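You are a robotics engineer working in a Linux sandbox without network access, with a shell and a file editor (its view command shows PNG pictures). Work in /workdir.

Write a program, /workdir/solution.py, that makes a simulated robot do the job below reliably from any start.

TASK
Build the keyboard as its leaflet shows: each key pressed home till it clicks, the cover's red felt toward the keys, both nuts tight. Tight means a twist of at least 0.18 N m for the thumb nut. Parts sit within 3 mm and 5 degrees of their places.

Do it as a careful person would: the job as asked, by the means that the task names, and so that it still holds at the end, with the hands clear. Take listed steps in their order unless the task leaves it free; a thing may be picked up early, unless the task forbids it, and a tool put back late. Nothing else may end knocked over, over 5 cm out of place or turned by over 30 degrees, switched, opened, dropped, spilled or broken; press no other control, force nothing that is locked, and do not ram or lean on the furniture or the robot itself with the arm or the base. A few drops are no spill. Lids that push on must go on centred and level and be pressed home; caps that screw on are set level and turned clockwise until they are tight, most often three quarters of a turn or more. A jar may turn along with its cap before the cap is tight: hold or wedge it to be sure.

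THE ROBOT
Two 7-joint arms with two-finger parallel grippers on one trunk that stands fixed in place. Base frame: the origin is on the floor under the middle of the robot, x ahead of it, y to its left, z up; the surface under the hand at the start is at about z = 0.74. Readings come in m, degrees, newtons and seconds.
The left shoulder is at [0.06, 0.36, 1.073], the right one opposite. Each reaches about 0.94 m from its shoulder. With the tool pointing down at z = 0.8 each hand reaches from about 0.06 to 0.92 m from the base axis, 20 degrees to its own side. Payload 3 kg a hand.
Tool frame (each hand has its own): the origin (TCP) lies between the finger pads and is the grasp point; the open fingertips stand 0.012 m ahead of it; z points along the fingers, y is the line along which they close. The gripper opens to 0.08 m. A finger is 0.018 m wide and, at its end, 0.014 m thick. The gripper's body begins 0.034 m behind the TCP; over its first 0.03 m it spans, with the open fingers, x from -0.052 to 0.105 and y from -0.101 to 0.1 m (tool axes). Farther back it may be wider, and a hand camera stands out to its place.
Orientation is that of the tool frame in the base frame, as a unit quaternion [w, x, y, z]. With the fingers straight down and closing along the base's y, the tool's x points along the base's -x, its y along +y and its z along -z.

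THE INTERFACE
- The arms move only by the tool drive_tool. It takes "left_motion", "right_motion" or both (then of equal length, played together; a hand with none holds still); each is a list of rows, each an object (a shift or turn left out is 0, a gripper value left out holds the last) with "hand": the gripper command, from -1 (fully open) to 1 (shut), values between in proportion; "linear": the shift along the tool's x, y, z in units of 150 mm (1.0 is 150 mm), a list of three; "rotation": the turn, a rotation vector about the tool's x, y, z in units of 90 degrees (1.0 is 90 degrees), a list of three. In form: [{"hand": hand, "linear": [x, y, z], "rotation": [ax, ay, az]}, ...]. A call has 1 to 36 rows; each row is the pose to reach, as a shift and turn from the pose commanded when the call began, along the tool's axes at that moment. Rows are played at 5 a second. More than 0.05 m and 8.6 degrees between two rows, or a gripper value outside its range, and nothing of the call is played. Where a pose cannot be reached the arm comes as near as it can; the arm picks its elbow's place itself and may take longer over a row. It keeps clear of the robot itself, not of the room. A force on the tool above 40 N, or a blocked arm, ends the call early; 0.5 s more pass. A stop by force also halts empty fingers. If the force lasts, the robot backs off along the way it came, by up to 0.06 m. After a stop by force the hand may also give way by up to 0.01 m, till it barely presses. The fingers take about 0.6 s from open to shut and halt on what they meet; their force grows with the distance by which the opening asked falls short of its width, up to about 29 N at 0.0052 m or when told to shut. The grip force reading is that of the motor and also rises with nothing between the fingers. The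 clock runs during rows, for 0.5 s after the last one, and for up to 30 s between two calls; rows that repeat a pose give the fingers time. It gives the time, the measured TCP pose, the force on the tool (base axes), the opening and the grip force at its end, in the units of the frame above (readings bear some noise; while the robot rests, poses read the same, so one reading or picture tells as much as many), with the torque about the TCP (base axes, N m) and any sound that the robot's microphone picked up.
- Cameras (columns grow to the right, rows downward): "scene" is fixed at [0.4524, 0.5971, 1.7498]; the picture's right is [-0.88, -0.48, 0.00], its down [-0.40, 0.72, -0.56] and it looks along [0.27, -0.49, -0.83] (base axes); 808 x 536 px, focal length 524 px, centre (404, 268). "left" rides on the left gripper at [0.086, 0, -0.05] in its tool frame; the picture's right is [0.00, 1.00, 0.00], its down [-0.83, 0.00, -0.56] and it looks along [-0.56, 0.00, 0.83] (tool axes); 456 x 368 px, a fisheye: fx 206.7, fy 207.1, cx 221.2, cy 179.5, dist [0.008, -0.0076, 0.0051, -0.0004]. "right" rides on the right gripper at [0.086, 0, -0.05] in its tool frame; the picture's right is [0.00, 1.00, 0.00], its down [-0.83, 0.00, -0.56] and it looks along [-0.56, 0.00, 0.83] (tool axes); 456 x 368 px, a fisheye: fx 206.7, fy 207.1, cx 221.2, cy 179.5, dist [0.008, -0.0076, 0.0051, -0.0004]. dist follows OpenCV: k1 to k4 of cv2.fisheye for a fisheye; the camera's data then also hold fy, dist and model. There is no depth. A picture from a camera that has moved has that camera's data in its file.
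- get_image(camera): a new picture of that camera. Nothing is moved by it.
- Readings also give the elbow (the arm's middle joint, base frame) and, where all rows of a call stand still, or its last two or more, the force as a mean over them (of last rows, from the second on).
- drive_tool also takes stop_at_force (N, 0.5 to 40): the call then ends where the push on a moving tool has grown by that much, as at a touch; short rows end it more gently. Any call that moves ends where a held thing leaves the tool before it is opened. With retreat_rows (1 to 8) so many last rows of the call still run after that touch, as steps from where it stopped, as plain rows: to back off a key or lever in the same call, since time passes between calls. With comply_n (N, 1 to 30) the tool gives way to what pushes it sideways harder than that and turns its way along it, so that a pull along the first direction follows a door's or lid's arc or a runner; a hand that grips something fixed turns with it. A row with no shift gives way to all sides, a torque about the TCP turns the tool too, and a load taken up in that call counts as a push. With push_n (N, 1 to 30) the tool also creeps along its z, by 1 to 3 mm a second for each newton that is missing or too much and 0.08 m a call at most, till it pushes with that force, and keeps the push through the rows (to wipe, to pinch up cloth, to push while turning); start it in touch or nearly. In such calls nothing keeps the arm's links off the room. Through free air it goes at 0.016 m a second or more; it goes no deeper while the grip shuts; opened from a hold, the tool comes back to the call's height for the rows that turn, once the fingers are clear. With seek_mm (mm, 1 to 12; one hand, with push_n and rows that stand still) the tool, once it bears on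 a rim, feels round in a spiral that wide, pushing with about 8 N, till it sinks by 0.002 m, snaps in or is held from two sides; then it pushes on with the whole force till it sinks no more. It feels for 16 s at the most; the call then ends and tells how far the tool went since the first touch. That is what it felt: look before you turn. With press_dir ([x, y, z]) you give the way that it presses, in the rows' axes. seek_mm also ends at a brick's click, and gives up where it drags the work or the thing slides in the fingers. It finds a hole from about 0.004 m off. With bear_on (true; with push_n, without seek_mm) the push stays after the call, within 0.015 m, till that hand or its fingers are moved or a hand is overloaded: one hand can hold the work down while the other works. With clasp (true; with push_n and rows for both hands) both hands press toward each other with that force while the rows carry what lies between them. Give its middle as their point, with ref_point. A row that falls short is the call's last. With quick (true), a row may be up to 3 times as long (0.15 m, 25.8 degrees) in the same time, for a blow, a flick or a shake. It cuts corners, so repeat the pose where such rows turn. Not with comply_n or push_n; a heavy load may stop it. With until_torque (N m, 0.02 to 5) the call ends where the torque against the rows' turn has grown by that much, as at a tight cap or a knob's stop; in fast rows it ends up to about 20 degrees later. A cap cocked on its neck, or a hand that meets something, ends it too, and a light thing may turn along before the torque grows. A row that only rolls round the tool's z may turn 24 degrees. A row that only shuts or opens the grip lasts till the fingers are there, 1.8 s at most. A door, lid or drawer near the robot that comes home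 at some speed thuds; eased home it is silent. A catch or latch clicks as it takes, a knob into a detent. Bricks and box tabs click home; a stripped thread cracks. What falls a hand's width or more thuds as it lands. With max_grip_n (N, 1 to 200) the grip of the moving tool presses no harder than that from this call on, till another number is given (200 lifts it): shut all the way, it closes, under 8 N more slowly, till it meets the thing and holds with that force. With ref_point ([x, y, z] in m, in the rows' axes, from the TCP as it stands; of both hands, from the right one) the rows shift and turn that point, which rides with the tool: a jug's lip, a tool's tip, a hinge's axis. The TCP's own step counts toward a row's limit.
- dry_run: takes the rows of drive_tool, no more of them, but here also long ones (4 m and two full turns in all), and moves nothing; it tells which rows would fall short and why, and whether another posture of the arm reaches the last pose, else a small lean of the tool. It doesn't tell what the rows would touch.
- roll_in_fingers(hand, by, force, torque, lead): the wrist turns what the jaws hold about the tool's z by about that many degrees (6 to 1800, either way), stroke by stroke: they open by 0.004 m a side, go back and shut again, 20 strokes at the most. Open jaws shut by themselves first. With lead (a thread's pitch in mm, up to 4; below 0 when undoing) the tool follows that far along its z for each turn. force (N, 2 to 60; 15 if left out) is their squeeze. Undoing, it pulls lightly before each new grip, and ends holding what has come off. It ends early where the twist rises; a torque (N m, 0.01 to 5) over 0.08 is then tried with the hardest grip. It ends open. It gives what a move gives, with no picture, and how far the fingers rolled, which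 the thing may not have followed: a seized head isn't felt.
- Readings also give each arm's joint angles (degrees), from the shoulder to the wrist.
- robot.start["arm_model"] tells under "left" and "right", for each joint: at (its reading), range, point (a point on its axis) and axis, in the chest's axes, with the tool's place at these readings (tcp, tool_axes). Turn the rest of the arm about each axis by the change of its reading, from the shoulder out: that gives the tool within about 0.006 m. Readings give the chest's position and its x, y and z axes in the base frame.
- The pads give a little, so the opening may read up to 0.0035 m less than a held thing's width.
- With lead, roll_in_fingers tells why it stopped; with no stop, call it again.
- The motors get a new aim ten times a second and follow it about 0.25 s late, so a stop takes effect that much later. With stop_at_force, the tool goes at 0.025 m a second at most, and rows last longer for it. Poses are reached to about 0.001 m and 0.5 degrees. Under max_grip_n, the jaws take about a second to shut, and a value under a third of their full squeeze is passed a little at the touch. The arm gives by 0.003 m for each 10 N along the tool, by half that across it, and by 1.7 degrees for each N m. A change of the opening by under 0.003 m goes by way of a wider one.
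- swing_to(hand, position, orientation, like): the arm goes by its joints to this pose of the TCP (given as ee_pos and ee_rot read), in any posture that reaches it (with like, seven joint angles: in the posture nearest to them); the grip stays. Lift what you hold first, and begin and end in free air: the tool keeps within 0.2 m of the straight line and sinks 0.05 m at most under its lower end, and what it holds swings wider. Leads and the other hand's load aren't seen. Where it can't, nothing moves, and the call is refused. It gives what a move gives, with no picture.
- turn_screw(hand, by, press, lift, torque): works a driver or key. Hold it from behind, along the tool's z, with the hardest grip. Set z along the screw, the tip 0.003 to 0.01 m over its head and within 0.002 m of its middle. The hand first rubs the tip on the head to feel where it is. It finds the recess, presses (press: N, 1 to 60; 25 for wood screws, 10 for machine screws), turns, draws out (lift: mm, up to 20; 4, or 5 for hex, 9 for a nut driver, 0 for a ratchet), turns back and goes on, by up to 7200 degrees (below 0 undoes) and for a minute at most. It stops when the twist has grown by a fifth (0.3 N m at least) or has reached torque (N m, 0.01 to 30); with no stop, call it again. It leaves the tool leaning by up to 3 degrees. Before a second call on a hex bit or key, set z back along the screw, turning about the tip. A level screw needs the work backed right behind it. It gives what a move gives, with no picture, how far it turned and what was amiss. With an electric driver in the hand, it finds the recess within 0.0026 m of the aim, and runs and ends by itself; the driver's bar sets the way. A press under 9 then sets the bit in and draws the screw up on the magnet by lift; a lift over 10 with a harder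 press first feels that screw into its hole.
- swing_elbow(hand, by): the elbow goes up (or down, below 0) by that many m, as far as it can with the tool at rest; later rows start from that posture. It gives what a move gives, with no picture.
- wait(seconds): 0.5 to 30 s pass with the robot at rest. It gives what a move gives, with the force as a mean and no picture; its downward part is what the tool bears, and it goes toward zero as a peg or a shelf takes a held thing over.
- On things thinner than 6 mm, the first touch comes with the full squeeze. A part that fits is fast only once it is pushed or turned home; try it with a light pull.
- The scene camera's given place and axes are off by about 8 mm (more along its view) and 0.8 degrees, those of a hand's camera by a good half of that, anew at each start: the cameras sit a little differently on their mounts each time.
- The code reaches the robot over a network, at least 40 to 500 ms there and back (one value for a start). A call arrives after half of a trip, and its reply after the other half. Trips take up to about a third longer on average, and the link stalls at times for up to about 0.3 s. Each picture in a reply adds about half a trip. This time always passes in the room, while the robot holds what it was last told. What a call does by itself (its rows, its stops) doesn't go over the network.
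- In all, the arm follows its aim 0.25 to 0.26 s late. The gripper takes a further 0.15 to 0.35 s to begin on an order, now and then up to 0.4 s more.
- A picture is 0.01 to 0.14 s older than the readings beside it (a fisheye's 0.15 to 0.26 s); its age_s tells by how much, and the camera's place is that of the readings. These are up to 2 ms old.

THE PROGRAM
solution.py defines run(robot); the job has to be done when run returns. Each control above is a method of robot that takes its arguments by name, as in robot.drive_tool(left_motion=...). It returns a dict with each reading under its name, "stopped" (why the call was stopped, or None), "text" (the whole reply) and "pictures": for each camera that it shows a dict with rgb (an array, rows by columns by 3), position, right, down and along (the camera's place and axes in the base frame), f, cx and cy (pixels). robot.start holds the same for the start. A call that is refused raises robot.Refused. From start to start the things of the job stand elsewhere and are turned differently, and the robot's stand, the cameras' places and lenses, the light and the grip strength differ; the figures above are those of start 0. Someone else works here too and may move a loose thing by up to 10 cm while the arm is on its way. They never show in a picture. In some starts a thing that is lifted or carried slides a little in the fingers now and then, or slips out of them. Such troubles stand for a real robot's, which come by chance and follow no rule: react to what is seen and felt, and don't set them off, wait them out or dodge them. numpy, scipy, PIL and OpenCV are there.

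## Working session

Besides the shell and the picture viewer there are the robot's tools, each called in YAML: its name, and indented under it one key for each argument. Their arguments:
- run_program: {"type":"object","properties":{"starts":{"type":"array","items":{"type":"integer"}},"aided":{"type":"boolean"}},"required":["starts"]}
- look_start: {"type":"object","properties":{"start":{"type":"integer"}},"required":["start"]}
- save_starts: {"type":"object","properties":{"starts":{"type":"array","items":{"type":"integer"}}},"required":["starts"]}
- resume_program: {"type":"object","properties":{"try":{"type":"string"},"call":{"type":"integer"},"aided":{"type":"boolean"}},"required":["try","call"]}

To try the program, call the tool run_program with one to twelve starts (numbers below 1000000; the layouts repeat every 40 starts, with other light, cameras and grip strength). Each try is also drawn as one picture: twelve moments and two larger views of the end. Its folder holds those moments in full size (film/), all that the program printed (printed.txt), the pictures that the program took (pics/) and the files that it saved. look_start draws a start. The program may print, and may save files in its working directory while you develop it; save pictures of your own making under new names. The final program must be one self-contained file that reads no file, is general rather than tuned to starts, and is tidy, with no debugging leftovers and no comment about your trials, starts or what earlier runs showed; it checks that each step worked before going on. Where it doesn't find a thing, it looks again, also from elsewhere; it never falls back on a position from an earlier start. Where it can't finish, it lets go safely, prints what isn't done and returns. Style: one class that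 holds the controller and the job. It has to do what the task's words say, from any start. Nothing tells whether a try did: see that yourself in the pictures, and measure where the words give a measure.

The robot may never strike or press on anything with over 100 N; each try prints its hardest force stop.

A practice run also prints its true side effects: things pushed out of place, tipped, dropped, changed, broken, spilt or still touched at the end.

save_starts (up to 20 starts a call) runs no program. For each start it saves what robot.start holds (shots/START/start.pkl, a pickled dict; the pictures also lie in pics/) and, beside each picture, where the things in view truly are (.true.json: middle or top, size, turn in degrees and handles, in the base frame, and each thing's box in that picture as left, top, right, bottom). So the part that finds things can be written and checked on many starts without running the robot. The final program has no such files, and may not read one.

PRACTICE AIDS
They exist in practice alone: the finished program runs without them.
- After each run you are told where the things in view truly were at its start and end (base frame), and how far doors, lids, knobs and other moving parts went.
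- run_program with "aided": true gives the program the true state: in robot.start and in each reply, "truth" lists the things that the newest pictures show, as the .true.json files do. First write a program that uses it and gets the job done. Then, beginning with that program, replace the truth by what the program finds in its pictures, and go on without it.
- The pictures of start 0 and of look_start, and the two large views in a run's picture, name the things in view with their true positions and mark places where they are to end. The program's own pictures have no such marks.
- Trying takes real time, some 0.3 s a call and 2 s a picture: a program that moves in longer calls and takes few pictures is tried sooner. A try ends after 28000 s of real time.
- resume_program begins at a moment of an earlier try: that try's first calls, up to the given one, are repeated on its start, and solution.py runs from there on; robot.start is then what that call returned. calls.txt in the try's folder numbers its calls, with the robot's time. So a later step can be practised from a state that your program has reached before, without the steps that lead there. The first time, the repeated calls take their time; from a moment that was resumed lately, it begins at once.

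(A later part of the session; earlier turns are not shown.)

```bash
cd /workdir; cat ih4.py; cat src/f_find.py
```

```text
from ih import *
ims=[]
for a in sys.argv[1:]:
    r,n=a.split('#'); r=r.replace('_','_start'); c=[c for c in cases(r) if c['n']==int(n)][0]; x=replay(c); print(show(x))
    pose=x['pose'] if x['pose'] is not None else shift(c['pos'][:3]*MM)@turn(c['pos'][3:])
    t=truth_err(x['name'],pose,sum([s['truth'] for s in c['V']],[]))[2]; print('  ',pv(pose),'truth',t['centre'],t['yaw'],t['tilt'],t.get('size'))
    row=[draw(view_of(s),[(KINDS[x['name']].shape,pose)],f=2,crop=(np.array(t['centre']),95),gamma=.55,text=a) for s in c['V'][:4]]
    ims+=row+[row[0]*0]*(4-len(row))
save('a',grid(ims,4))
# ---------------------------------------------------------------- finding the loose parts

# Seen from above: each family's length, least and greatest width (mm), and the ways it can lie.
FOOTPRINTS = {"cover": (186, 42, 58), "white": (116, 12, 30), "black": (72, 12, 38), "nut": (17, 14, 32)}
LYING = {"cover": [turn(Z, 90)],
         "white": [np.eye(4), turn(X, 90), turn(X, -90)],
         "black": [np.eye(4), turn(X, 90), turn(X, -90)],
         "nut": [np.eye(4), turn(X, 180), turn(Y, 90)]}
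SURE = {"cover": 0.5, "white": 0.6, "black": 0.42, "nut": 0.7}    # share of the edges that a true fit bears out
NAMES = {family: [name for name, kind in KINDS.items() if kind.family == family] for family in FOOTPRINTS}


def ramp(values, low, high):
    return np.clip((values - low) / (high - low), 0, 1)


def plain_colour(colours, mask):
    """The colour that a plain surface has all over a picture, whatever lies on it."""
    size, colours, mask = mask.shape[::-1], colours[::2, ::2], mask[::2, ::2]
    u, v = np.mgrid[-1:1:mask.shape[0] * 1j, -1:1:mask.shape[1] * 1j]
    terms = np.dstack([1 + 0 * u, u, v, u * u, u * v, v * v])
    plain = np.median(colours[mask], axis=0) + 0 * colours
    for tolerance in (0.4, 0.25, 0.15, 0.1):
        weighted = terms[mask].T * np.exp(-(abs(colours - plain)[mask].max(axis=1) / tolerance) ** 2)
        plain = plain + terms @ np.linalg.solve(weighted @ terms[mask] + 0.3 * np.eye(6), weighted @ (colours - plain)[mask])
    for blur, tolerance in ((10, 0.14), (6, 0.1), (4, 0.08)):
        weight = mask * np.exp(-(abs(colours - plain).max(axis=2) / tolerance) ** 4)
        total = cv2.GaussianBlur((colours - plain) * weight[..., None], (0, 0), blur)
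        plain = plain + total / (cv2.GaussianBlur(weight, (0, 0), blur)[..., None] + 0.03)
    return cv2.resize(plain.astype(np.float32), size)


def weigh_evidence(view, case, built):
    """Adds to a view the maps of where it shows something light, dark or shiny on the board or the table."""
    colours = np.log(view.rgb[::2, ::2] + 6)
    eye, directions = carry(inverse(case), view.pose[:3, 3]), view.rays.reshape(-1, 3) @ case[:3, :3]
    top, foot = (eye + directions * (case[2, 3] - height + eye[2]) / np.maximum(-directions[:, 2:], 0.05)
                 for height in (BOARD_Z, TABLE_Z))
    usable = (directions[:, 2] < -0.25) & ~hides(STAND, eye, foot, 3 * MM)
    for axis, (low, high) in enumerate(TABLE_TOP):
        usable &= (foot[:, axis] > low) & (foot[:, axis] < high)
    usable = usable.reshape(view.free.shape) & (view.free > 0.5)
    for shape, pose in built:
        usable &= ~silhouette(view, shape, pose, 2.5 * MM)
    board = usable & (distance_to(BOARD, top - 5 * MM * Z) < -1.5 * MM).reshape(usable.shape)
    table = usable & ~hides(BOARD, eye, foot, 2 * MM).reshape(usable.shape)
    light, dark, shiny, view.known = np.zeros((4, *usable.shape), np.float32)
    if board.sum() > 200:
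        lighter = (colours - plain_colour(colours, board)).mean(axis=2)
        light += board * ramp(lighter, 0.06, 0.22)
        dark += board * ramp(lighter, -0.15, -0.75)
        detail = abs(lighter - cv2.GaussianBlur(lighter, (0, 0), 1))
        shiny += ndimage.binary_erosion(board, iterations=3) * ramp(detail, 0.025, 0.06)
        view.known += board
    if table.sum() > 200:
        change = colours - plain_colour(colours, table)
        paler, lighter = change @ np.array([0.5, -1, 0.5], np.float32), change.mean(axis=2)
        other = np.maximum(ramp(paler, 0.04, 0.11), ramp(abs(lighter + 0.1), 0.5, 0.7))
        light += table * other * ramp(lighter, 0.1, 0.35)
        dark += table * other * ramp(lighter, 0.45, 0.25)
        shiny += table * other
        view.known += table
    shiny = cv2.morphologyEx(np.maximum(light, shiny), cv2.MORPH_CLOSE, cv2.getStructuringElement(cv2.MORPH_ELLIPSE, (5, 5))) * view.known
    view.evidence = {"light": light, "dark": dark, "shiny": shiny}


def settle(kind, pose, heights, spans=(0.25, 0.12, 0.03, 0.006), bias=np.zeros(3)):
    """The pose in which a part comes to rest when let down; bias shifts its centre of mass."""
    tilts = np.array(list(itertools.product(np.linspace(-1, 1, 13), repeat=2)))
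    for span in spans:
        middle, points = carry(pose, kind.middle) + bias, carry(pose, kind.shape.points)
        lifts = (height_at(heights, points) - points[:, 2] - span * tilts @ (points - middle)[:, :2].T).max(axis=1)
        best = np.argmin(lifts + span * MM * np.linalg.norm(tilts, axis=1))
        tip = turn(np.degrees(span * np.cross([*tilts[best], 0], Z)))
        pose = shift(middle + lifts[best] * Z) @ tip @ shift(-middle) @ pose
    return pose


def long_axis(kind, pose):
    """The level direction in which a part is longest."""
    return unit(pose[:3, np.argmax(kind.size * (1 - abs(pose[2, :3])))] * [1, 1, 0])


def resting_poses(kind, pose, heights):
    """How a part may rest at a place: near the board's edge it may lie level or tipped."""
    poses = [settle(kind, pose, heights)]
    if np.ptp(height_at(heights, carry(pose, 1.2 * kind.shape.points))) > 2 * MM:
        for way in (X, -X, Y, -Y):
            other = settle(kind, pose, heights, bias=min(8 * MM, kind.size.max() / 8) * way)
            if all(gap(other, known)[1] > 3 for known in poses):
                poses.append(other)
    return poses


def nearest_views(views, point, count=3):
    """The views that show a point best."""
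    def worth(view):
        offset = view.pose[:3, 3] - point
        around = point + drum(0, 0, 25, [0], sides=8)
        return sample_half(view.free, project(view, around)).mean() ** 2 * offset[2] / (offset @ offset)
    worths = np.array([worth(view) for view in views])
    return [views[i] for i in np.argsort(-worths)[:count] if worths[i] > 0.45 * worths.max()]


def filling(views, kind, pose):
    """How much of a part's outline the views show filled with its shade, and how much of its surroundings."""
    sums = np.full((2, 2), [0, 1e-6])
    for view in views:
        inside = silhouette(view, kind.shape, pose)
        around = ndimage.binary_dilation(inside, iterations=4) & ~ndimage.binary_dilation(inside)
        sums += [((view.evidence[kind.shade] * view.known)[mask].sum(), view.known[mask].sum()) for mask in (inside, around)]
    return sums[:, 0] / sums[:, 1]


def hole_darkness(views, kind, pose):
    """How much darker than their surroundings the holes look that a part should show."""
    found = [0.0]
    for view, (place, normal) in itertools.product(views, kind.holes):
        eye = carry(inverse(pose), view.pose[:3, 3])
        if unit(eye - place) @ normal > 0.4:
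            pixels = project(view, carry(pose, place + np.array([drum(0, 0, r, [0], sides=8) for r in (1, 4.2)])))
            if sample_half(view.free, pixels).min() > 0.9:
                middle, around = np.median(np.log(sample(view.rgb, pixels).mean(axis=2) + 6), axis=1)
                found.append(np.clip(around - middle, -0.1, 0.5))
    return sum(found) / max(len(found) - 1, 1)


def judged(views, name, pose, blockers):
    """A part as a guess, with a score for how well the views bear it out."""
    kind = KINDS[name]
    borne, length = support(views, kind.shape, pose, blockers)
    inside, around = filling(views, kind, pose)
    holes = hole_darkness(views, kind, pose)
    score = borne + 0.3 * (inside - around) + (0.4 * (holes - 0.12) if holes else 0)
    if name == "nut":
        # A nut's hub shows only faintly, so here each edge counts that is borne out at all.
        outline = sum(0.1 * view.focal[0] / gap(view.pose, pose)[0] for view in views)
        score += (borne - 0.35) * (length / outline - 1)
    return Record(name=name, pose=pose, borne=borne, length=length, inside=inside, around=around, score=score)


def fit_resting(views, name, pose, heights, blockers, rough=False):
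    """Fits a part that rests on the ground to the views."""
    kind = KINDS[name]
    if rough:
        pose = fit(views, kind.shape, pose, (15, 15, 0.3, 0.3, 0.3, 10), (9, 6, 4), blockers, boundary(kind.shade))
        pose = settle(kind, pose, heights, (0.05, 0.01))
    level = min(angle(Z, way * axis) for axis in pose[:3, :3].T for way in (1, -1)) < 1.5
    slack = (4, 4, 0.3, 0.3, 0.3, 4) if level else (4, 4, 1, 2, 2, 4)
    return fit(views, kind.shape, pose, slack, (4, 3, 2, 1.5), blockers)


def variants(name, pose):
    """The parts and poses that have much the same outline as the given one."""
    family = KINDS[name].family
    axes = {"white": [X], "black": [X, Y, Z], "cover": [Z]}.get(family, [])
    return [(other, pose @ turn(axis, 180)) for other in NAMES[family] for axis in [0 * X] + axes]


def unlike(guess, other):
    """Whether two guesses disagree on what a part is or on which way round it lies."""
    axes = [2] if guess.name in ("nut", "no-notch key") else [0, 2]
    return guess.name != other.name or any(angle(guess.pose[:3, i], other.pose[:3, i]) > 45 for i in axes)


def leaning_nuts(views, place, heights, blockers):
    """Guesses for a nut that stands on its rim or leans on something."""
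    shape, guesses = KINDS["nut"].shape, []
    for tilt, yaw in itertools.product((25, 55, 90, 125, 155), range(0, 360, 30)):
        pose = shift(place) @ turn(Z, yaw) @ turn(Y, tilt)
        pose[2, 3] += height_at(heights, place) - carry(pose, shape.corners)[:, 2].min()
        pose = fit(views, shape, pose, (6, 6, 3, 15, 15, 15), (8, 6, 4, 3, 2, 1.5))
        guesses.append(judged(views, "nut", pose, blockers))
        points = carry(pose, shape.points)
        ground = height_at(heights, pose[:3, 3] + 1.2 * (points - pose[:3, 3]))
        can_stand = np.ptp(ground) > 2 * MM or abs(pose[2, 2]) < 0.2
        guesses[-1].score -= (0.08 if can_stand else 0.3) + ramp(abs((points[:, 2] - height_at(heights, points)).min()), MM, 15 * MM)
    return guesses


def edge_field(view):
    """The edges in a picture, as numbers with twice their angle and a size of up to one."""
    down, right = np.gradient(view.rgb, axis=(0, 1))
    squares, slope = np.sum((right + 1j * down) ** 2, axis=2), np.sqrt(np.sum(right ** 2 + down ** 2, axis=2)) + 1e-3
    field = squares / slope / (slope + 2.7 + 0.053 * view.rgb.mean(axis=2))
    return cv2.GaussianBlur(np.dstack([field.real, field.imag]), (0, 0), 1)


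def best_shift(views, fields, kind, pose, heights):
    """Slides a part over the ground to where the pictures look most like it; gives the likeness and the pose."""
    offsets, likeness = plan_grid(np.zeros(3), 19.5 * MM, 19.5 * MM, 1.5 * MM).reshape(-1, 1, 3), 0
    points = carry(pose, kind.shape.points[::8]) + offsets
    sunk = (height_at(heights, points) - points[..., 2]).max(axis=1) > 3 * MM
    for view, field in zip(views, fields):
        edges = visible_edges(view, kind.shape, pose)
        if len(edges.points) > 3:
            across = np.diff(lines_across(view, edges, np.arange(2)), axis=1)[::2, 0] @ [1, 1j]
            pixels = project(view, edges.points[::2] + offsets)
            seen = (sample(field, pixels) @ [1, 1j] * (abs(across) / across) ** 2).real
            filled = sample_half(view.evidence[kind.shade], 0.75 * pixels + 0.25 * pixels.mean(axis=1, keepdims=True))
            likeness = likeness + np.average(seen + 0.2 * filled, axis=1, weights=edges.weight[::2] + 1e-6)
    best = np.argmax(likeness - 9 * sunk)
    return (likeness - 9 * sunk)[best], shift(offsets[best, 0]) @ pose


def unrest(kind, pose, heights):
    """How unlikely it is that a part rests in a pose: it would sink in, drop or tip."""
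    distance, degrees = gap(settle(kind, pose, heights, (0.12, 0.03)), pose)
    return 0.05 * ramp(degrees, 3, 8) + 0.2 * ramp(distance, 2 * MM, 12 * MM)


def keys_nearby(views, guess, heights, blockers):
    """Guesses from trying a key every way round, and all over the place where the views bear it out only in part."""
    kind, fields = KINDS[guess.name], [edge_field(view) for view in views]
    upward = max(np.vstack([guess.pose[:3, :3].T, -guess.pose[:3, :3].T]), key=lambda axis: axis[2])
    under = height_at(heights, plan_grid(guess.pose[:3, 3], 30 * MM, 30 * MM, 10 * MM))
    stances = [(spun(guess.pose, turn_onto(upward, Z)), z) for z in (TABLE_Z, BOARD_Z) if (abs(under - z) < MM).any()]
    if angle(upward, Z) > 3:
        stances.append((guess.pose, carry(guess.pose, kind.shape.corners)[:, 2].min()))
    rolls, yaws = ((0, 90, 180, 270), (0,)) if kind.family == "white" else ((0, 30, 60, 90, 180, 270, 300, 330), (0, 5, -5))
    starts, guesses, lenient = [], [], cv2.erode(heights, np.ones((9, 9)))
    for name, (stance, floor), flip, roll, yaw in itertools.product(NAMES[kind.family], stances, (0, 180), rolls, yaws):
        pose = spun(stance, turn(Z, yaw)) @ turn(Z, flip) @ turn(X, roll)
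        pose[2, 3] += floor - carry(pose, KINDS[name].shape.corners)[:, 2].min()
        starts.append((*best_shift(views, fields, KINDS[name], pose, lenient), name))
    for _, pose, name in sorted(starts, key=lambda start: -start[0])[:12]:
        guesses.append(judged(views, name, fit_resting(views, name, pose, heights, blockers), blockers))
        guesses[-1].score -= min(unrest(KINDS[name], guesses[-1].pose, ground) for ground in (heights, lenient))
    return guesses


def identify(views, family, place, yaw, heights, blockers, expected=None):
    """The part of a family that best explains what the views show at a place, with its rivals by name."""
    guesses, name = [], NAMES[family][1 % len(NAMES[family])]
    if expected:
        guesses.append(judged(views, expected.name, fit_resting(views, expected.name, expected.pose, heights, blockers), blockers))
    for rest, flip in itertools.product(LYING[family], (0, 90, 180, 270) if family == "nut" else (0, 180)):
        if not flip or family in ("white", "black") or abs(rest[2, 2]) < 0.5:
            for pose in resting_poses(KINDS[name], shift(place) @ turn(Z, yaw + flip) @ rest, heights):
                guesses.append(judged(views, name, fit_resting(views, name, pose, heights, blockers, rough=True), blockers))
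    if family == "nut" and expected:
        guesses += leaning_nuts(views, place, heights, blockers)
    leaders = []
    for guess in sorted(guesses, key=lambda guess: -guess.score):
        if len(leaders) < 3 and all(gap(guess.pose, other.pose)[1] > 4 for other in leaders):
            leaders.append(guess)
    for leader in leaders:
        for name, pose in variants(leader.name, leader.pose):
            if leader.score > leaders[0].score - 0.25 and family != "nut":
                pose = settle(KINDS[name], pose, heights, (0.03, 0.006))
                guesses.append(judged(views, name, fit_resting(views, name, pose, heights, blockers), blockers))
    best = max(guesses, key=lambda guess: guess.score)
    if best.borne < 1.22 * SURE[family] and best.inside > 0.4 and family in ("white", "black"):
        guesses += keys_nearby(views, best, heights, blockers)
    guesses.sort(key=lambda guess: guess.score)
    best = guesses[-1]
    lead = best.score - max([guess.score for guess in guesses if unlike(guess, best)], default=0)
    return Record(**vars(best), lead=lead, rivals={guess.name: guess for guess in guesses}, inspected=False, perched=False)


def viewing_sides(kind, pose):
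    """Three pairs of sides from which to look at a part that lies in about a pose; the last may be empty."""
    if kind.family == "nut":
        return (1.1 * Y - 0.6 * X, -1.1 * Y - 0.6 * X), (-2 * X, X), ()
    long = long_axis(kind, pose)
    holes_aside = kind.family == "white" and abs(pose[2, 2]) < 0.5
    return np.outer((1, -1), np.cross(long, Z)), (long, -long), np.outer((2.2, -2.2), pose[:3, 2]) if holes_aside else ()


def apart(shape, pose, part):
    """Roughly how far a part is from a solid."""
    return distance_to(shape, carry(inverse(pose) @ part.pose, KINDS[part.name].shape.points)).min()


def credible(part):
    standing_out = part.inside - part.around
    return standing_out > 0.15 and part.borne + 0.15 * standing_out > 0.36 and part.length > 60


def has_gone(views, part):
    """Whether the views plainly show that a part is not where it was."""
    kind = KINDS[part.name]
    plain = [view for view in views if np.linalg.norm(view.pose[:3, 3] - part.pose[:3, 3]) < 0.28
             and sample_half(view.known, project(view, carry(part.pose, kind.shape.points))).mean() > 0.6]
    return (bool(plain) and filling(plain, kind, part.pose)[0] < 0.5 * part.inside
            and support(plain, kind.shape, part.pose)[0] < 0.25)


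def fit_held(view, name, held, just_taken, firmness):
    """Where a gripped part sits in the tool frame, and whether it slid or swung between the pads.

    A key that was just taken may be off in any direction, most of all along its length; else a part can only
    have sunk. firmness is how much better the picture must bear out a new pose than the old one.
    """
    shape, axes, before = KINDS[name].shape, view.tool[:3, :3], view.tool @ held
    full_length, found = support([view], shape, before)[1], []

    def fitted(change, slack):
        pose = fit([view], shape, view.tool @ change @ held, slack, (5, 4, 3, 2, 1.5), axes=axes)
        borne, length = support([view], shape, pose)
        return borne * min(length / full_length, 1.3) ** 0.5, pose

    for aside in (0, 1, -1):
        worth, pose = fitted(shift(aside * MM * Y), (1.5, 0.5, 0.4, 0.5, 0.6, 0.3))
        found.append((worth + firmness - 0.02 * abs(aside), pose))
    down, along = unit(-axes[2] * [1, 0, 1]), held[:3, 0] * [1, 0, 1] if abs(held[1, 0]) < 0.5 else X
    slides, anywhere = [distance * down for distance in (0, 4, 8, 12)], just_taken and name.endswith("key")
    if anywhere:
        slides += [-distance * down for distance in (4, 8, 12)]
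        slides += [way * distance * along for distance in (3, 7, 12, 17) for way in (1, -1)]
    for slide, swing in itertools.product(slides, (0, 6, -6)):
        worth, pose = fitted(shift(slide * MM) @ turn(Y, swing), (3, 0.5, 2, 0.5, 3, 0.4))
        x, y, z = (pose - before)[:3, 3] / MM
        found.append((worth - np.hypot(x, y) / (400 if anywhere else 50) - abs(z) / 100 - gap(pose, before)[1] / 250, pose))
    pose = max(found, key=lambda each: each[0])[1]
    return inverse(view.tool) @ pose, bool(np.greater(gap(pose, before), (2 * MM, 2)).any())


def evidence_from_above(views, shade, points):
    """What the views together say about points just over the ground; near views count most."""
    total, weights = 0, 1
    for view in views:
        pixels = project(view, points) / 2
        offsets = view.pose[:3, 3] - points
        weight = (offsets[..., 2] / np.sum(offsets ** 2, axis=-1)) ** 4
        weights = weights + weight * sample(view.known, pixels)
        total = total + weight * sample(view.unexplained[shade], pixels)
    return (total / weights).astype(np.float32)


def likely_places(seen, family):
    """Yields the cells (2 mm) of a plan that look like a part's middle, with its heading and likeness."""
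    length, inner, outer = FOOTPRINTS[family]
    x, y, _ = (plan_grid(np.zeros(3), *[(length / 2 + 16) * MM] * 2, 2 * MM) / MM).transpose(2, 0, 1)
    yaws, scores = np.arange(0, 180, 180 if family == "nut" else 6), []
    for yaw in np.radians(yaws):
        along, across = abs(x * np.cos(yaw) + y * np.sin(yaw)), abs(y * np.cos(yaw) - x * np.sin(yaw))
        inside = (along < length / 2) & (across < inner / 2)
        around = (along < length / 2 + 14) & (across < outer / 2 + 8) & ((along > length / 2 + 6) | (across > outer / 2))
        scores.append(cv2.filter2D(seen, -1, (inside / inside.sum() - 0.7 * around / around.sum()).astype(np.float32)))
    best = np.max(scores, axis=0)
    rows, columns = np.nonzero((best == ndimage.maximum_filter(best, 9)) & (best > 0.18))
    for row, column in sorted(zip(rows, columns), key=lambda cell: -best[cell]):
        yield row, column, yaws[np.argmax([score[row, column] for score in scores])], best[row, column]


def explain(views, part):
    """Takes a known part out of what the views leave unexplained."""
    for view in views:
        covered = silhouette(view, KINDS[part.name].shape, part.pose, 4 * MM)
        for evidence in view.unexplained.values():
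            evidence[covered] = 0


def search(views, grid, heights, built, known, wanted):
    """Looks over a plan grid for parts besides the known ones; wanted gives how many of each family."""
    found = []
    grid[..., 2] = height_at(heights, grid) + 8 * MM
    for view in views:
        view.unexplained = {shade: evidence.copy() for shade, evidence in view.evidence.items()}
    for part in known:
        explain(views, part)
    for family, count in wanted.items():
        earlier = len(found)
        shade, (length, _, _), tries = KINDS[NAMES[family][0]].shade, FOOTPRINTS[family], count + 3
        places = likely_places(evidence_from_above(views, shade, grid), family) if count > 0 else ()
        for row, column, yaw, likeness in places:
            near = nearest_views(views, grid[row, column])
            line = grid[row, column] + np.outer(np.linspace(-0.45, 0.45, 15) * length * MM, turn(Z, yaw)[:3, 0])
            if not count or not tries or evidence_from_above(near, shade, line[None]).mean() < 0.7 * likeness:
                continue
            blockers = built + [(KINDS[part.name].shape, part.pose) for part in known + found
                                if gap(part.pose, shift(grid[row, column]))[0] < 0.15]
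            part, tries = identify(near, family, grid[row, column], yaw, heights, blockers), tries - 1
            if credible(part):
                found.append(part)
                explain(views, part)
                count -= part.borne > 0.5
        found[earlier:] = sorted(found[earlier:], key=lambda part: -part.score)[:wanted[family]]
    return found
```

```bash
cd /workdir; W=220 ./lg 021_start10 765 825 a | head -90
```

```text
 1310.7 #765  l 5 q [732.4 28.5 838] yaw -0 lean 0 F [0.5, 0.1, 0.1] M 0.03 w 0.0 j5 4 
 1310.7 #765 press = 0.0004 
 1310.7 #765 do_step black key [21.5 -47 15 0 0 0]
 1310.7 #765 inspect <black key [629.7 -151.6 767 0 0 -120] sc 0.00 b 0.00 in 0.80 ar 0.00 ld 0.00 riv | d [-3.3 2.4 0] yaw 0 tilt 0/0>
 1313.3 #767  l 7 q [641.2 -92.7 840.2] yaw 15 lean 0 F [1.1, 0.3, -0.1] M -0.03 w 0.0 j5 6 
 1314.9 #768  l 1 [] [641.2 -92.7 840.1] yaw 15 lean 0 F [-0.1, 0.3, -0.1] M 0.0 w 80.0 j5 6 
 1316.0 #770 picture
 1320.4 #771  l 17 q [379.1 478.7 1000.2] yaw 0 lean 0 F [0.4, 0.6, 0.0] M -0.02 w 80.0 j5 -21 
 1324.5 #773  r 17 q [608.9 -139.1 847.1] yaw 150 lean 0 F [0.4, 0.4, 0.5] M 0.0 w 79.9 j5 -66 
 1325.5 #775 picture
 1325.5 #775 SETBACK in inspect: the black key is no longer where it was
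 1325.5 #775 recover the black key is no longer where it was
 1325.5 #775 look_for_missing 
 1334.0 #777  r 6 q [531.1 -96.5 895.3] yaw 150 lean 24 F [0.6, -0.2, -0.2] M -0.03 w 79.9 j5 -81 
 1335.0 #779 picture
 1344.9 #780  r 17 q [379 -477.3 999.3] yaw -0 lean 0 F [0.2, 0.4, -0.4] M 0.01 w 79.9 j5 -50 
 1349.2 #782  l 18 q [620.7 -138.4 909.4] yaw -60 lean 0 F [0.3, -0.6, -0.8] M 0.01 w 80.0 j5 3 
 1350.2 #784 picture
 1350.2 #784 found <black key [628.9 -151 766.5 89.4 -156.2 0] sc 0.73 b 0.55 in 0.72 ar 0.10 ld 0.04 riv | d [-4.1 3 -0.5] yaw -0 tilt 180/0>
 1350.2 #784 inspect <black key [628.9 -151 766.5 89.4 -156.2 0] sc 0.73 b 0.55 in 0.72 ar 0.10 ld 0.04 riv | d [-4.1 3 -0.5] yaw -0 tilt 180/0>
 1353.8 #786  l 6 q [648.3 -162.4 846.7] yaw -30 lean 0 F [-0.2, 0.1, -0.2] M -0.03 w 80.0 j5 8 
 1354.8 #788 picture
 1359.8 #789  l 19 q [381.3 479.9 998.4] yaw -0 lean 0 F [0.4, 0.4, -0.3] M -0.04 w 80.0 j5 -25 
 1363.8 #791  r 17 q [611.8 -142 846.4] yaw 150 lean 0 F [0.2, -0.7, 0.2] M 0.04 w 79.9 j5 -72 
 1364.9 #793 picture
 1373.1 #795  r 11 q [639.4 -131.5 845.5] yaw 60 lean 0 F [-0.3, 0.2, 0.2] M -0.03 w 79.9 j5 -64 
 1374.2 #797 picture
 1377.7 #799  r 13 q [582 -82.8 848.6] yaw 165 lean 0 F [1.2, 0.5, 0.3] M 0.0 w 79.9 j5 -73 
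 1378.8 #801 picture
 1378.8 #801 SETBACK in inspect: the black key is no longer where it was
 1378.8 #801 recover the black key is no longer where it was
 1378.8 #801 look_for_missing 
 1392.5 #803  r 6 q [530.6 -93 894.1] yaw 150 lean 24 F [0.4, -0.5, -0.3] M 0.01 w 79.9 j5 -86 
 1393.6 #805 picture
 1393.6 #805 found <black key [632.2 -152.4 767 0 0 -120] sc 0.64 b 0.44 in 0.79 ar 0.12 ld 0.01 riv | d [-0.8 1.6 0] yaw 0 tilt 0/0>
 1393.6 #805 inspect <black key [632.2 -152.4 767 0 0 -120] sc 0.64 b 0.44 in 0.79 ar 0.12 ld 0.01 riv | d [-0.8 1.6 0] yaw 0 tilt 0/0>
 1403.3 #807  r 11 q [591.8 -129.8 870.6] yaw 60 lean 12 F [-0.4, 0.8, 0.1] M 0.01 w 79.9 j5 -78 
 1406.1 #808  r 11 q [652.1 -163 847.9] yaw -30 lean 0 F [0.1, 0.0, -0.1] M 0.02 w 79.9 j5 -62 
 1407.2 #810 picture
 1410.4 #812  r 11 q [631.4 -151.5 846.8] yaw 60 lean 0 F [-0.9, -0.5, 0.4] M 0.02 w 79.9 j5 -70 
 1413.2 #813  r 11 q [613.1 -141.9 847.6] yaw 150 lean 0 F [0.0, -0.1, -1.2] M 0.0 w 79.9 j5 -76 
 1414.3 #815 picture
 1420.9 #817  r 11 q [644.5 -132.8 846] yaw 60 lean 0 F [0.1, -0.4, -0.7] M 0.0 w 79.9 j5 -70 
 1422.0 #819 picture
 1425.6 #821  r 13 q [584.5 -83.6 849.7] yaw 165 lean 0 F [0.3, 0.1, -0.3] M 0.0 w 79.9 j5 -77 
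 1426.7 #823 picture
 1426.7 #823 SETBACK in inspect: the black key is no longer where it was
 1435.5 #824  r 11 q [482.4 -280.7 923.8] yaw 83 lean 0 F [-0.3, 0.4, 0.8] M 0.01 w 79.9 j5 -67 
 1438.3 #825  r 11 q [378.2 -478.8 999] yaw -0 lean 0 F [-0.5, 0.5, -0.8] M 0.0 w 79.9 j5 -54 
```

```bash
cd /workdir; grep -E "found|inspect|SETBACK|push|nudge|choose_move" runs/021_start10/log.txt | sed -E "s/ +/ /g" | awk '{n=substr($2,2)+0} n>=560&&n<=790' | cut -c1-230; grep -E "found" runs/021_start10/log.txt | sed -E "s/ +/ /g" | head -24 | cut -c1-200; cat devwrap.py
```

```text
 945.1 #562 inspect <left-notch key [591.7 423.4 761.1 0. -0. -41.1] sc 1.02 b 0.80 in 0.74 ar 0.00 ld 0.05 riv bo0.86 no0.87 ri0.97 | d [ 0.7 -0.6 0.1] yaw -0 tilt 0/0>
 958.4 #572 inspect = None <left-notch key [591.6 424.2 761.4 -0. 0. -41. ] sc 1.11 b 0.84 in 0.92 ar 0.00 ld 0.05 riv bo0.84 ri1.06 no0.90 | d [0.6 0.2 0.4] yaw -0 tilt 0/0> cpu 4
 958.4 #573 choose_move = <move left [586.5 424.4 777.3] yaw -41 lean 0 op 32 tw 0 n 1 cost 1.2 -> [707. -33.4 790.7] yaw -0 lean 0> 
 1003.3 #598 inspect <black key [593.4 -12.6 767. -0. -0. 44.8] sc 0.79 b 0.60 in 0.77 ar 0.14 ld 0.04 riv | d [ 0.4 -0.6 -0. ] yaw -0 tilt 0/0>
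 1011.9 #607 inspect = None <black key [593.9 -11.3 766.9 0.1 0. 45. ] sc 0.81 b 0.60 in 0.78 ar 0.09 ld 0.08 riv | d [ 0.9 0.7 -0.1] yaw 0 tilt 0/0> cpu 3
 1011.9 #608 choose_move = <move left [591.1 -14.2 779.8] yaw -135 lean 0 op 27 tw 0 n 1 cost 1.0 -> [729.2 99. 793.6] yaw 180 lean 0> 
 1018.8 #611 SETBACK in confirm: a black key has been moved
 1022.9 #615 found <black key [858.4 67.5 757.9 -72.3 -64.3 64.3] sc 0.70 b 0.54 in 0.67 ar 0.15 ld 0.13 riv | d [ 0.4 -0.5 -0.1] yaw 179 tilt 90/90>
 1022.9 #616 choose_move = <move left [591.1 -14.2 779.8] yaw -135 lean 0 op 27 tw 0 n 1 cost 1.0 -> [729.2 99. 793.6] yaw 180 lean 0> 
 1082.6 #648 inspect <black key [858.4 67.5 757.9 -72.3 -64.3 64.3] sc 0.70 b 0.54 in 0.67 ar 0.15 ld 0.13 riv | d [ 0.4 -0.5 -0.1] yaw 179 tilt 90/90>
 1093.3 #659 found <black key [857.5 67.9 757.8 -72.4 -64.2 64.2] sc 0.66 b 0.53 in 0.56 ar 0.11 ld 0.09 riv | d [-0.5 -0.1 -0.2] yaw 179 tilt 90/90>
 1093.3 #659 inspect = None <black key [857.4 67.7 757.8 -72.4 -64.2 64.3] sc 0.66 b 0.53 in 0.56 ar 0.11 ld 0.09 riv | d [-0.6 -0.3 -0.2] yaw 179 tilt 90/90> cpu 4
 1093.3 #659 nudge <black key [857.4 67.7 757.8 -72.4 -64.2 64.3] sc 0.66 b 0.53 in 0.56 ar 0.11 ld 0.09 riv | d [-0.6 -0.3 -0.2] yaw 179 tilt 90/90>
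 1093.3 #659 best_push = <drag left [862.3 66.1 780.7] yaw 6 lean 24 op 0 way 173 len 0.025> cpu 3
 1124.2 #669 . l 23 ['push_n', 'press_dir'] [834.4 69.5 777.1] yaw 6 lean 23 F [3.7, 1.5, 4.4] M -0.07 w 0.1 j5 2 
 1125.8 #670 inspect <black key [832.6 70.7 757.8 -72.4 -64.2 64.3] sc 0.66 b 0.53 in 0.56 ar 0.11 ld 0.09 riv | d [-25.4 2.7 -0.2] yaw 179 tilt 90/90>
 1138.0 #680 SETBACK in inspect: the black key is no longer where it was
 1147.8 #684 found <black key [ 706.4 -128.4 757.9 87.5 25. 25. ] sc 0.85 b 0.67 in 0.70 ar 0.10 ld 0.06 riv | d [-0.6 1.6 -0.1] yaw -178 tilt 90/90>
 1147.8 #684 inspect <black key [ 706.4 -128.4 757.9 87.5 25. 25. ] sc 0.85 b 0.67 in 0.70 ar 0.10 ld 0.06 riv | d [-0.6 1.6 -0.1] yaw -178 tilt 90/90>
 1164.6 #694 inspect = None <black key [ 707.8 -130.5 757.7 87.8 23.3 23.2] sc 0.70 b 0.57 in 0.68 ar 0.23 ld 0.08 riv | d [ 0.8 -0.5 -0.3] yaw 180 tilt 90/90> cpu 3
 1164.6 #695 choose_move = <move right [ 708. -130.9 768.7] yaw -60 lean 48 op 80 tw 0 n 2 cost 5.4 -> [ 638.8 -156.9 771.1] yaw 150 lean 28> 
 1200.4 #714 inspect <black key [ 597.2 -96.7 767. -0. -0. -136.9] sc 0.74 b 0.55 in 0.78 ar 0.13 ld 0.05 riv | d [ 0.2 -0.7 -0. ] yaw 0 tilt 0/0>
 1219.8 #724 found <black key [ 597.7 -96.2 766.9 -0. 0.1 -137.1] sc 0.69 b 0.48 in 0.79 ar 0.10 ld 0.06 riv | d [ 0.7 -0.2 -0.1] yaw -0 tilt 0/0>
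 1219.8 #724 SETBACK in inspect: a black key has been moved
 1236.0 #728 found <black key [ 633.8 -155.7 766.5 -154.5 -92.3 0. ] sc 0.69 b 0.49 in 0.84 ar 0.17 ld 0.02 riv | d [ 0.8 -1.7 -0.5] yaw -178 tilt 180/0>
 1246.9 #730 choose_move = <move left [600.6 -93.5 779.8] yaw -137 lean 0 op 27 tw 0 n 1 cost 1.0 -> [726.3 28.6 793.8] yaw -0 lean 0> 
 1310.7 #765 inspect <black key [ 629.7 -151.6 767. -0. -0. -120. ] sc 0.00 b 0.00 in 0.80 ar 0.00 ld 0.00 riv | d [-3.3 2.4 -0. ] yaw 0 tilt 0/0>
 1325.5 #775 SETBACK in inspect: the black key is no longer where it was
 1350.2 #784 found <black key [ 628.9 -151. 766.5 89.4 -156.2 -0. ] sc 0.73 b 0.55 in 0.72 ar 0.10 ld 0.04 riv | d [-4.1 3. -0.5] yaw -0 tilt 180/0>
 1350.2 #784 inspect <black key [ 628.9 -151. 766.5 89.4 -156.2 -0. ] sc 0.73 b 0.55 in 0.72 ar 0.10 ld 0.04 riv | d [-4.1 3. -0.5] yaw -0 tilt 180/0>
 95.7 #80 found <cover [ 886.9 -1. 756.9 -39.9 -0.7 -174.8] sc 0.63 b 0.47 in 0.67 ar 0.13 ld 0.01 riv | d [227.9 246. -0.1] yaw -94 tilt 26/0>
 95.7 #80 found <right-notch key [748.3 488.3 755.4 -4.6 7.1 124.3] sc 1.15 b 0.87 in 0.96 ar 0.00 ld 0.05 riv bo0.88 no0.96 le1.11 | d [0.3 0.3 0.4] yaw -0 tilt 7/7>
 95.7 #80 found <no-notch key [540.5 334.6 759.2 0.2 -10. -13.8] sc 1.10 b 0.83 in 0.93 ar 0.01 ld 0.05 riv bo0.71 ri0.86 le0.81 | d [ 0.5 -0.4 0.2] yaw -1 tilt 10/10>
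 95.7 #80 found <both-notch key [853.9 464.2 757.4 -6.8 6.3 87. ] sc 1.06 b 0.80 in 0.87 ar 0.00 ld 0.05 riv no0.83 le0.90 ri0.94 | d [-0.1 -0.8 -0.6] yaw 0 tilt 8/8>
 95.7 #80 found <both-notch key [800.6 282.8 760.9 0. -0. 1.6] sc 1.03 b 0.79 in 0.80 ar 0.00 ld 0.05 riv no0.62 le0.84 ri0.82 | d [ 0.6 -0.2 -0.1] yaw -0 tilt 0/0>
 95.7 #80 found <left-notch key [591.7 423.4 761.1 0. -0. -41.1] sc 1.02 b 0.80 in 0.74 ar 0.00 ld 0.05 riv bo0.86 no0.87 ri0.97 | d [ 0.7 -0.6 0.1] yaw -0 tilt 0/0>
 95.7 #80 found <left-notch key [800.3 226.9 760.9 0. 0. -3.4] sc 1.01 b 0.78 in 0.80 ar 0.01 ld 0.05 riv no0.84 bo0.87 ri0.96 | d [ 0.3 -0.1 -0.1] yaw -0 tilt 0/0>
 95.7 #80 found <both-notch key [599. 247.9 761. 0. 0. -43.9] sc 1.01 b 0.79 in 0.74 ar 0.00 ld 0.05 riv no0.66 ri0.81 le0.75 | d [ 1. -0.1 -0. ] yaw 0 tilt 0/0>
 95.7 #80 found <right-notch key [584.4 124.6 761. -0. -0. 117. ] sc 0.99 b 0.78 in 0.70 ar 0.00 ld 0.05 riv no0.81 bo0.75 le0.94 | d [ 0.4 -0.4 0. ] yaw 0 tilt 0/0>
 95.7 #80 found <black key [593.4 -12.6 767. -0. -0. 44.8] sc 0.79 b 0.60 in 0.77 ar 0.14 ld 0.04 riv | d [ 0.4 -0.6 -0. ] yaw -0 tilt 0/0>
 95.7 #80 found <black key [ 597.2 -96.7 767. -0. -0. -136.9] sc 0.74 b 0.55 in 0.78 ar 0.13 ld 0.05 riv | d [ 0.2 -0.7 -0. ] yaw 0 tilt 0/0>
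 95.7 #80 found <black key [ 788.5 -382.9 755. -0. -0. -172.4] sc 0.73 b 0.46 in 0.90 ar 0.01 ld 0.03 riv | d [ 0.5 0.1 -0. ] yaw -0 tilt 0/0>
 95.7 #80 found <black key [891.7 -62. 757.9 -70. 68.2 -68.2] sc 0.65 b 0.40 in 0.87 ar 0.05 ld 0.02 riv | d [11.7 -1. -9.1] yaw -3 tilt 90/0>
 95.7 #80 found <black key [ 657.7 -228.1 757.9 -89.9 -3.8 3.7] sc 0.52 b 0.44 in 0.70 ar 0.42 ld 0.04 riv | d [ 60.7 -132.1 -9.1] yaw 142 tilt 90/0>
 95.7 #80 found <nut [ 555.5 -327.1 758.4 -0. -0. -0. ] sc 1.20 b 0.86 in 0.89 ar 0.13 ld 0.45 riv | d [ 0.5 -0.1 0.4] yaw 5 tilt 0/0>
 95.7 #80 found <nut [ 813.4 -316.2 758.4 0. -0. -0. ] sc 1.16 b 0.84 in 1.00 ar 0.23 ld 0.46 riv | d [ 0.4 -0.2 0.4] yaw 124 tilt 0/0>
 137.0 #89 found <cover [903.7 109.9 754.1 -1.4 14.7 -8.9] sc 0.41 b 0.33 in 0.45 ar 0.03 ld 0.00 riv | d [244.7 356.9 -2.9] yaw 76 tilt 15/0>
 156.7 #105 found <black key [ 789.1 -383.8 755. 0. 0.1 -172.1] sc 0.76 b 0.51 in 0.93 ar 0.08 ld 0.07 riv | d [ 1.1 -0.8 0. ] yaw -0 tilt 0/0>
 171.7 #113 found <black key [879.7 63.7 767. 0. -0. 84.8] sc 0.68 b 0.52 in 0.68 ar 0.14 ld 0.08 riv | d [ 0.7 -1.3 0. ] yaw 2 tilt 0/0>
 192.3 #121 found <black key [ 615.7 -236.7 767. 6.7 -173.1 -44.5] sc 0.59 b 0.53 in 0.86 ar 0.49 ld 0.02 riv | d [ 18.7 -140.7 -0. ] yaw -39 tilt 151/0>
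 208.3 #129 found <black key [ 661. -227.9 763.7 2.6 -90.4 -151.1] sc 0.41 b 0.35 in 0.64 ar 0.28 ld 0.03 riv | d [ 64. -131.9 -3.3] yaw -39 tilt 62/0>
 291.0 #179 found <cover [ 659.6 -246.8 757. -0.1 0.1 -85.3] sc 0.91 b 0.69 in 0.56 ar 0.11 ld 0.18 riv | d [ 0.6 0.2 -0. ] yaw -0 tilt 0/0>
 387.6 #226 found <black key [ 879.6 56.4 766.5 120.5 -133.7 -0. ] sc 0.69 b 0.53 in 0.65 ar 0.14 ld 0.02 riv | d [ 0.6 -8.6 -0.5] yaw -179 tilt 180/0>
 402.6 #234 found <black key [ 879.4 56.5 766.5 117.9 -136. -0. ] sc 0.66 b 0.53 in 0.61 ar 0.18 ld 0.01 riv | d [ 0.4 -8.5 -0.5] yaw 179 tilt 180/0>


# ---- dev wrapper
import pickle as _pk, time as _t, traceback as _tb, os as _os
np.set_printoptions(precision=1,suppress=True,linewidth=200)
_log=open('log.txt','w'); _shots=open('shots.pkl','wb'); _B=[None]; _stack=[]; _n=[0]; _truth=[None]; _last=[None]
def _pv(T): return np.round(np.r_[T[:3,3]*1000,turn_of(T)],1)
def _tv(h,T): return f"{np.round(T[:3,3]*1000,1)} yaw {upright_yaw(T):.0f} lean {angle(T[:3,2],-Z):.0f}"
def _w(s):
    b=_B[0]; _log.write(f"{b.state['time_s'] if b else 0:7.1f} #{_n[0]} {' '*len(_stack)}{s}\n"); _log.flush()
_FAM={'white piano key':'white','black piano key':'black','hinge cover':'cover','thumb nut':'nut'}
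def _match(name,pose):
    c=[t for t in _truth[0] or [] if _FAM.get(t['name'])==KINDS[name].family]
    if not c: return ''
    t=min(c,key=lambda t:np.linalg.norm(t['centre']-pose[:3,3]))
    return f" | d {np.round((pose[:3,3]-t['centre'])*1000,1)} yaw {wrap(heading(pose[:3,0])-t['yaw']-90):.0f} tilt {angle(pose[:3,2],Z):.0f}/{t['tilt']}"
def _s(x):
    if isinstance(x,np.ndarray): return str(_pv(x)) if x.shape==(4,4) else str(np.round(x*1000,1)) if x.size<7 else 'arr'
    if isinstance(x,Record):
        if hasattr(x,'rivals'): return f"<{x.name} {_pv(x.pose)} {'PERCHED ' if x.perched else ''}sc {getattr(x,'score',0):.2f} b {getattr(x,'borne',0):.2f} in {x.inside:.2f} ar {getattr(x,'around',0):.2f} ld {getattr(x,'lead',0):.2f} riv {' '.join(k[:2]+'%.2f'%g.score for k,g in x.rivals.items() if k!=x.name)}{_match(x.name,x.pose)}>"
        if hasattr(x,'twist'): return f"<move {x.hand} {_tv(x.hand,x.tool)} op {x.opening*1000:.0f} tw {x.twist} n {x.carries} cost {x.cost:.1f} -> {_tv(x.hand,x.release)}>"
        if hasattr(x,'stroke'): return f"<{x.manner} {x.hand} {_tv(x.hand,x.tool)} op {x.opening*1000:.0f} way {heading(x.way):.0f} len {x.length}>"
        return 'rec'
    if isinstance(x,(list,tuple)): return '['+', '.join(_s(y) for y in x[:16])+']'
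    if isinstance(x,float): return '%.4f'%x
    return str(x)[:60]
class _Proxy:
    def __init__(s,r): s._r=r; s.start=r.start; s.Refused=r.Refused
    def __getattr__(s,k):
        def f(**a):
            _n[0]+=1; r=getattr(s._r,k)(**a)
            if k=='get_image':
                _truth[0]=r.get('truth'); b=_B[0]; h=a['camera']; p=dict(r['pictures'][h]); p['rgb']=cv2.imencode('.png',p['rgb'])[1]
                strip=lambda q:Record(**{k:v for k,v in vars(q).items() if k not in('views','rivals')})
                _pk.dump(dict(n=_n[0],hand=h,tool=b.tool(h),width=b.width(h),pic=p,truth=_truth[0],stack=list(_stack),mounts=b.mounts,case=b.case,bench=b.bench,held=b.held,seated=len(b.seated),dropped=b.dropped,loose=[strip(q) for q in b.loose]),_shots); _shots.flush(); _w('picture')
            elif k=='dry_run':
                t=[v for q,v in r.items() if 'short' in q]
                if t: _w('dry: '+t[0][:170])
            else:
                h='left' if 'left_motion' in a else 'right' if 'right_motion' in a else a.get('hand'); b=_B[0]; b.state=r
                if k=='wait':
                    d=max(np.linalg.norm(np.array(r[q+'_ee_pos'])-_last[0][q+'_ee_pos']) for q in SIDE); _last[0]=r
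                    if d>.0005 or r.get('heard'): _w(f". wait {d*1000:.1f} {'HEARD '+str(r['heard']) if r.get('heard') else ''}")
                    return r
                _last[0]=r
                _w(f". {h[0]} {len(a.get(h+'_motion',[]))} {[k for k in a if 'motion' not in k]} {_tv(h,b.tool(h))} F {r[h+'_wrist_force']} M {r[h+'_moment'][2]} w {r[h+'_width']*1000:.1f} j5 {r[h+'_joint angles'][4]:.0f} {'HEARD '+str(r['heard']) if r.get('heard') else ''} {'STOP '+r['stopped'][:110] if r['stopped'] else ''}")
            return r
        return f
def _trace(f,name,skip=0,args=True,after=None):
    def g(*a,**k):
        if args: _w(f"{name} {' '.join(_s(x) for x in a[skip:])}")
        _stack.append(name); t=_t.process_time()
        try: r=f(*a,**k)
        except Setback as e:
            _stack.pop()
            if not getattr(e,'seen',0): e.seen=1; _w(f'SETBACK in {name}: {e}')
            raise
        _stack.pop(); dt=_t.process_time()-t
        if r is not None and _s(r)!='rec' or after: _w(f"{name} = {_s(r)} {after(*a) if after else ''} {'cpu %.0f'%dt if dt>2 else ''}")
        return r
    return g
for _k in 'survey search_case look_for_missing pick set_down put_aside nudge lower_in press screw_down make_room do_step recover'.split(): setattr(Builder,_k,_trace(getattr(Builder,_k),_k,1))
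for _k in 'choose_move hemmed_in confirm turning_range'.split(): setattr(Builder,_k,_trace(getattr(Builder,_k),_k,1,False))
Builder.inspect=_trace(Builder.inspect,'inspect',1,True,lambda b,p:_s(p))
Builder.find_case=_trace(Builder.find_case,'find_case',1,True,lambda b:f"{_pv(b.case)} {[_pv(m) for m in b.mounts.values()]}")
Builder.sight_seat=_trace(Builder.sight_seat,'sight_seat',1,False,lambda b,v:str(_pv(inverse(b.bench)@b.case)))
_fh=fit_held
def fit_held(view,name,held,*a):
    r=_fh(view,name,held,*a); _w(f"fit_held {'SLID' if r[1] else ''} {support([view],KINDS[name].shape,view.tool@r[0])[0]:.2f} {_pv(inverse(held)@r[0])}{_match(name,view.tool@r[0])}"); return r
_se=search
def search(*a):
    r=_se(*a)
    for p in r: _w('found '+_s(p))
    return r
best_push=_trace(best_push,'best_push',1,False); find_perched=_trace(find_perched,'find_perched',1,False)
def run(robot):
    b=Builder(_Proxy(robot)); _last[0]=robot.start; _B[0]=b
    try: DEV(b) if 'DEV' in globals() else b.build()
    except Exception: _w('CRASH '+_tb.format_exc()); print(_tb.format_exc()[-600:])
    import resource; _w(f'END rss {resource.getrusage(0).ru_maxrss//1024} cpu {_t.process_time():.0f} seated {len(b.seated)}')
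```

```bash
cd /workdir; grep -E "found|inspect|SETBACK|push|nudge|choose_move|hemmed|set_down|make_room|do_step" runs/021_start10/log.txt | sed -E "s/ +/ /g" | awk '{n=substr($2,2)+0} n>=80&&n<=330' | grep -v "notch" | sed -E "s/\[ /[/g; s/ \]/]/g; s/-0\.([] ])/0\1/g; s/\.([] ])/\1/g; s/ riv//" | cut -c1-200 | tail -n +8
```

```text
 95.7 #80 found <nut [813.4 -316.2 758.4 0 0 0] sc 1.16 b 0.84 in 1.00 ar 0.23 ld 0.46 | d [0.4 -0.2 0.4] yaw 124 tilt 0/0>
 95.7 #80 inspect <cover [886.9 -1 756.9 -39.9 -0.7 -174.8] sc 0.63 b 0.47 in 0.67 ar 0.13 ld 0.01 | d [227.9 246 -0.1] yaw -94 tilt 26/0>
 137.0 #89 found <cover [903.7 109.9 754.1 -1.4 14.7 -8.9] sc 0.41 b 0.33 in 0.45 ar 0.03 ld 0.00 | d [244.7 356.9 -2.9] yaw 76 tilt 15/0>
 145.4 #97 SETBACK in inspect: the cover is no longer where it was
 145.4 #97 inspect <black key [788.5 -382.9 755 0 0 -172.4] sc 0.73 b 0.46 in 0.90 ar 0.01 ld 0.03 | d [0.5 0.1 0] yaw -0 tilt 0/0>
 156.7 #105 found <black key [789.1 -383.8 755 0 0.1 -172.1] sc 0.76 b 0.51 in 0.93 ar 0.08 ld 0.07 | d [1.1 -0.8 0] yaw -0 tilt 0/0>
 156.7 #105 inspect = None <black key [789.1 -383.8 755 0 0.1 -172.1] sc 0.76 b 0.51 in 0.93 ar 0.08 ld 0.07 | d [1.1 -0.8 0] yaw -0 tilt 0/0> cpu 8
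 156.7 #105 inspect <black key [891.7 -62 757.9 -70 68.2 -68.2] sc 0.65 b 0.40 in 0.87 ar 0.05 ld 0.02 | d [11.7 -1 -9.1] yaw -3 tilt 90/0>
 171.7 #113 found <black key [879.7 63.7 767 0 0 84.8] sc 0.68 b 0.52 in 0.68 ar 0.14 ld 0.08 | d [0.7 -1.3 0] yaw 2 tilt 0/0>
 171.7 #113 inspect = None <black key [881.3 -62.3 767 0 0 -86.2] sc 0.72 b 0.52 in 0.78 ar 0.13 ld 0.06 | d [1.3 -1.3 0] yaw -0 tilt 0/0> cpu 12
 171.7 #113 inspect <black key [657.7 -228.1 757.9 -89.9 -3.8 3.7] sc 0.52 b 0.44 in 0.70 ar 0.42 ld 0.04 | d [60.7 -132.1 -9.1] yaw 142 tilt 90/0>
 192.3 #121 found <black key [615.7 -236.7 767 6.7 -173.1 -44.5] sc 0.59 b 0.53 in 0.86 ar 0.49 ld 0.02 | d [18.7 -140.7 0] yaw -39 tilt 151/0>
 208.3 #129 found <black key [661 -227.9 763.7 2.6 -90.4 -151.1] sc 0.41 b 0.35 in 0.64 ar 0.28 ld 0.03 | d [64 -131.9 -3.3] yaw -39 tilt 62/0>
 208.3 #129 inspect = None <black key [661 -227.9 763.7 2.6 -90.4 -151.1] sc 0.41 b 0.35 in 0.64 ar 0.28 ld 0.03 | d [64 -131.9 -3.3] yaw -39 tilt 62/0> cpu 44
 291.0 #179 found <cover [659.6 -246.8 757 -0.1 0.1 -85.3] sc 0.91 b 0.69 in 0.56 ar 0.11 ld 0.18 | d [0.6 0.2 0] yaw -0 tilt 0/0>
 291.0 #179 make_room 
 318.4 #188 best_push = <push left [874.5 489.3 777.6] yaw -3 lean 31 op 80 way 177 len 0.045> 
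 347.4 #204 hemmed_in = [[<black key [881.3 -62.3 767 0 0 -86.2] sc 0.72 b 0.52 in 0.78 ar 0.13 ld 0.06 | d [1.3 -1.3 0] yaw -0 tilt 0/0>, [731.8 4.4 781 0 0 -0.2]]] cpu 4
 347.4 #204 nudge <black key [881.3 -62.3 767 0 0 -86.2] sc 0.72 b 0.52 in 0.78 ar 0.13 ld 0.06 | d [1.3 -1.3 0] yaw -0 tilt 0/0>
 347.4 #204 best_push = <tip right [887.4 -104.2 791.7] yaw 171 lean 43 op 80 way -176 len 0.045> 
 378.4 #216 inspect <black key [840.4 -65 757.8 71 -66.5 -66.5] sc 0.72 b 0.52 in 0.78 ar 0.13 ld 0.06 | d [-39.6 -4 -9.2] yaw -0 tilt 90/0>
 387.6 #226 found <black key [879.6 56.4 766.5 120.5 -133.7 0] sc 0.69 b 0.53 in 0.65 ar 0.14 ld 0.02 | d [0.6 -8.6 -0.5] yaw -179 tilt 180/0>
 402.6 #234 found <black key [879.4 56.5 766.5 117.9 -136 0] sc 0.66 b 0.53 in 0.61 ar 0.18 ld 0.01 | d [0.4 -8.5 -0.5] yaw 179 tilt 180/0>
 402.6 #234 inspect = None <black key [879.4 56.5 766.5 117.9 -136 0] sc 0.66 b 0.53 in 0.61 ar 0.18 ld 0.01 | d [0.4 -8.5 -0.5] yaw 179 tilt 180/0> cpu 22
 402.6 #234 hemmed_in = [[<black key [879.4 56.5 766.5 117.9 -136 0] sc 0.66 b 0.53 in 0.61 ar 0.18 ld 0.01 | d [0.4 -8.5 -0.5] yaw 179 tilt 180/0>, [731.8 4.4 781 0 0 -0.2]]] cpu 3
 402.6 #234 nudge <black key [879.4 56.5 766.5 117.9 -136 0] sc 0.66 b 0.53 in 0.61 ar 0.18 ld 0.01 | d [0.4 -8.5 -0.5] yaw 179 tilt 180/0>
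 402.6 #234 best_push = <tip left [891.1 50.6 791.7] yaw 172 lean 43 op 0 way 172 len 0.045> 
 449.0 #250 inspect <black key [839.4 62.3 757.9 -65.3 75.3 -75.2] sc 0.66 b 0.53 in 0.61 ar 0.18 ld 0.01 | d [-39.6 -2.7 -9.1] yaw 179 tilt 90/0>
 460.0 #261 found <black key [857.4 -62.1 757.8 71 -66.5 -66.5] sc 0.71 b 0.64 in 0.36 ar 0.11 ld 0.10 | d [-1.6 -0.1 -0.2] yaw 180 tilt 90/90>
 460.0 #261 inspect = None <black key [857.4 -62.1 757.8 71 -66.5 -66.5] sc 0.71 b 0.64 in 0.36 ar 0.11 ld 0.10 | d [-1.6 -0.1 -0.2] yaw 180 tilt 90/90> cpu 3
 460.0 #261 hemmed_in = [[<black key [857.4 -62.1 757.8 71 -66.5 -66.5] sc 0.71 b 0.64 in 0.36 ar 0.11 ld 0.10 | d [-1.6 -0.1 -0.2] yaw 180 tilt 90/90>, [731.8 4.4 781 0 0 -0.2]]] cpu 3
 475.6 #264 choose_move = <move right [859.4 -61.9 773.8] yaw 4 lean 24 op 80 tw 0 n 3 cost 9.2 -> [708.8 -130.2 773.8] yaw 120 lean 24> cpu 4
 492.4 #275 set_down [709.8 -132 757.8 87.8 23.5 23.5] [709.8 -132 757.8 87.8 23.5 23.5]
 509.0 #284 hemmed_in = [] cpu 2
 526.3 #295 choose_move = <move left [584.1 119.9 776.8] yaw -63 lean 0 op 32 tw 0 n 1 cost 0.6 -> [706.8 113.4 790.9] yaw 180 lean 0> 
```

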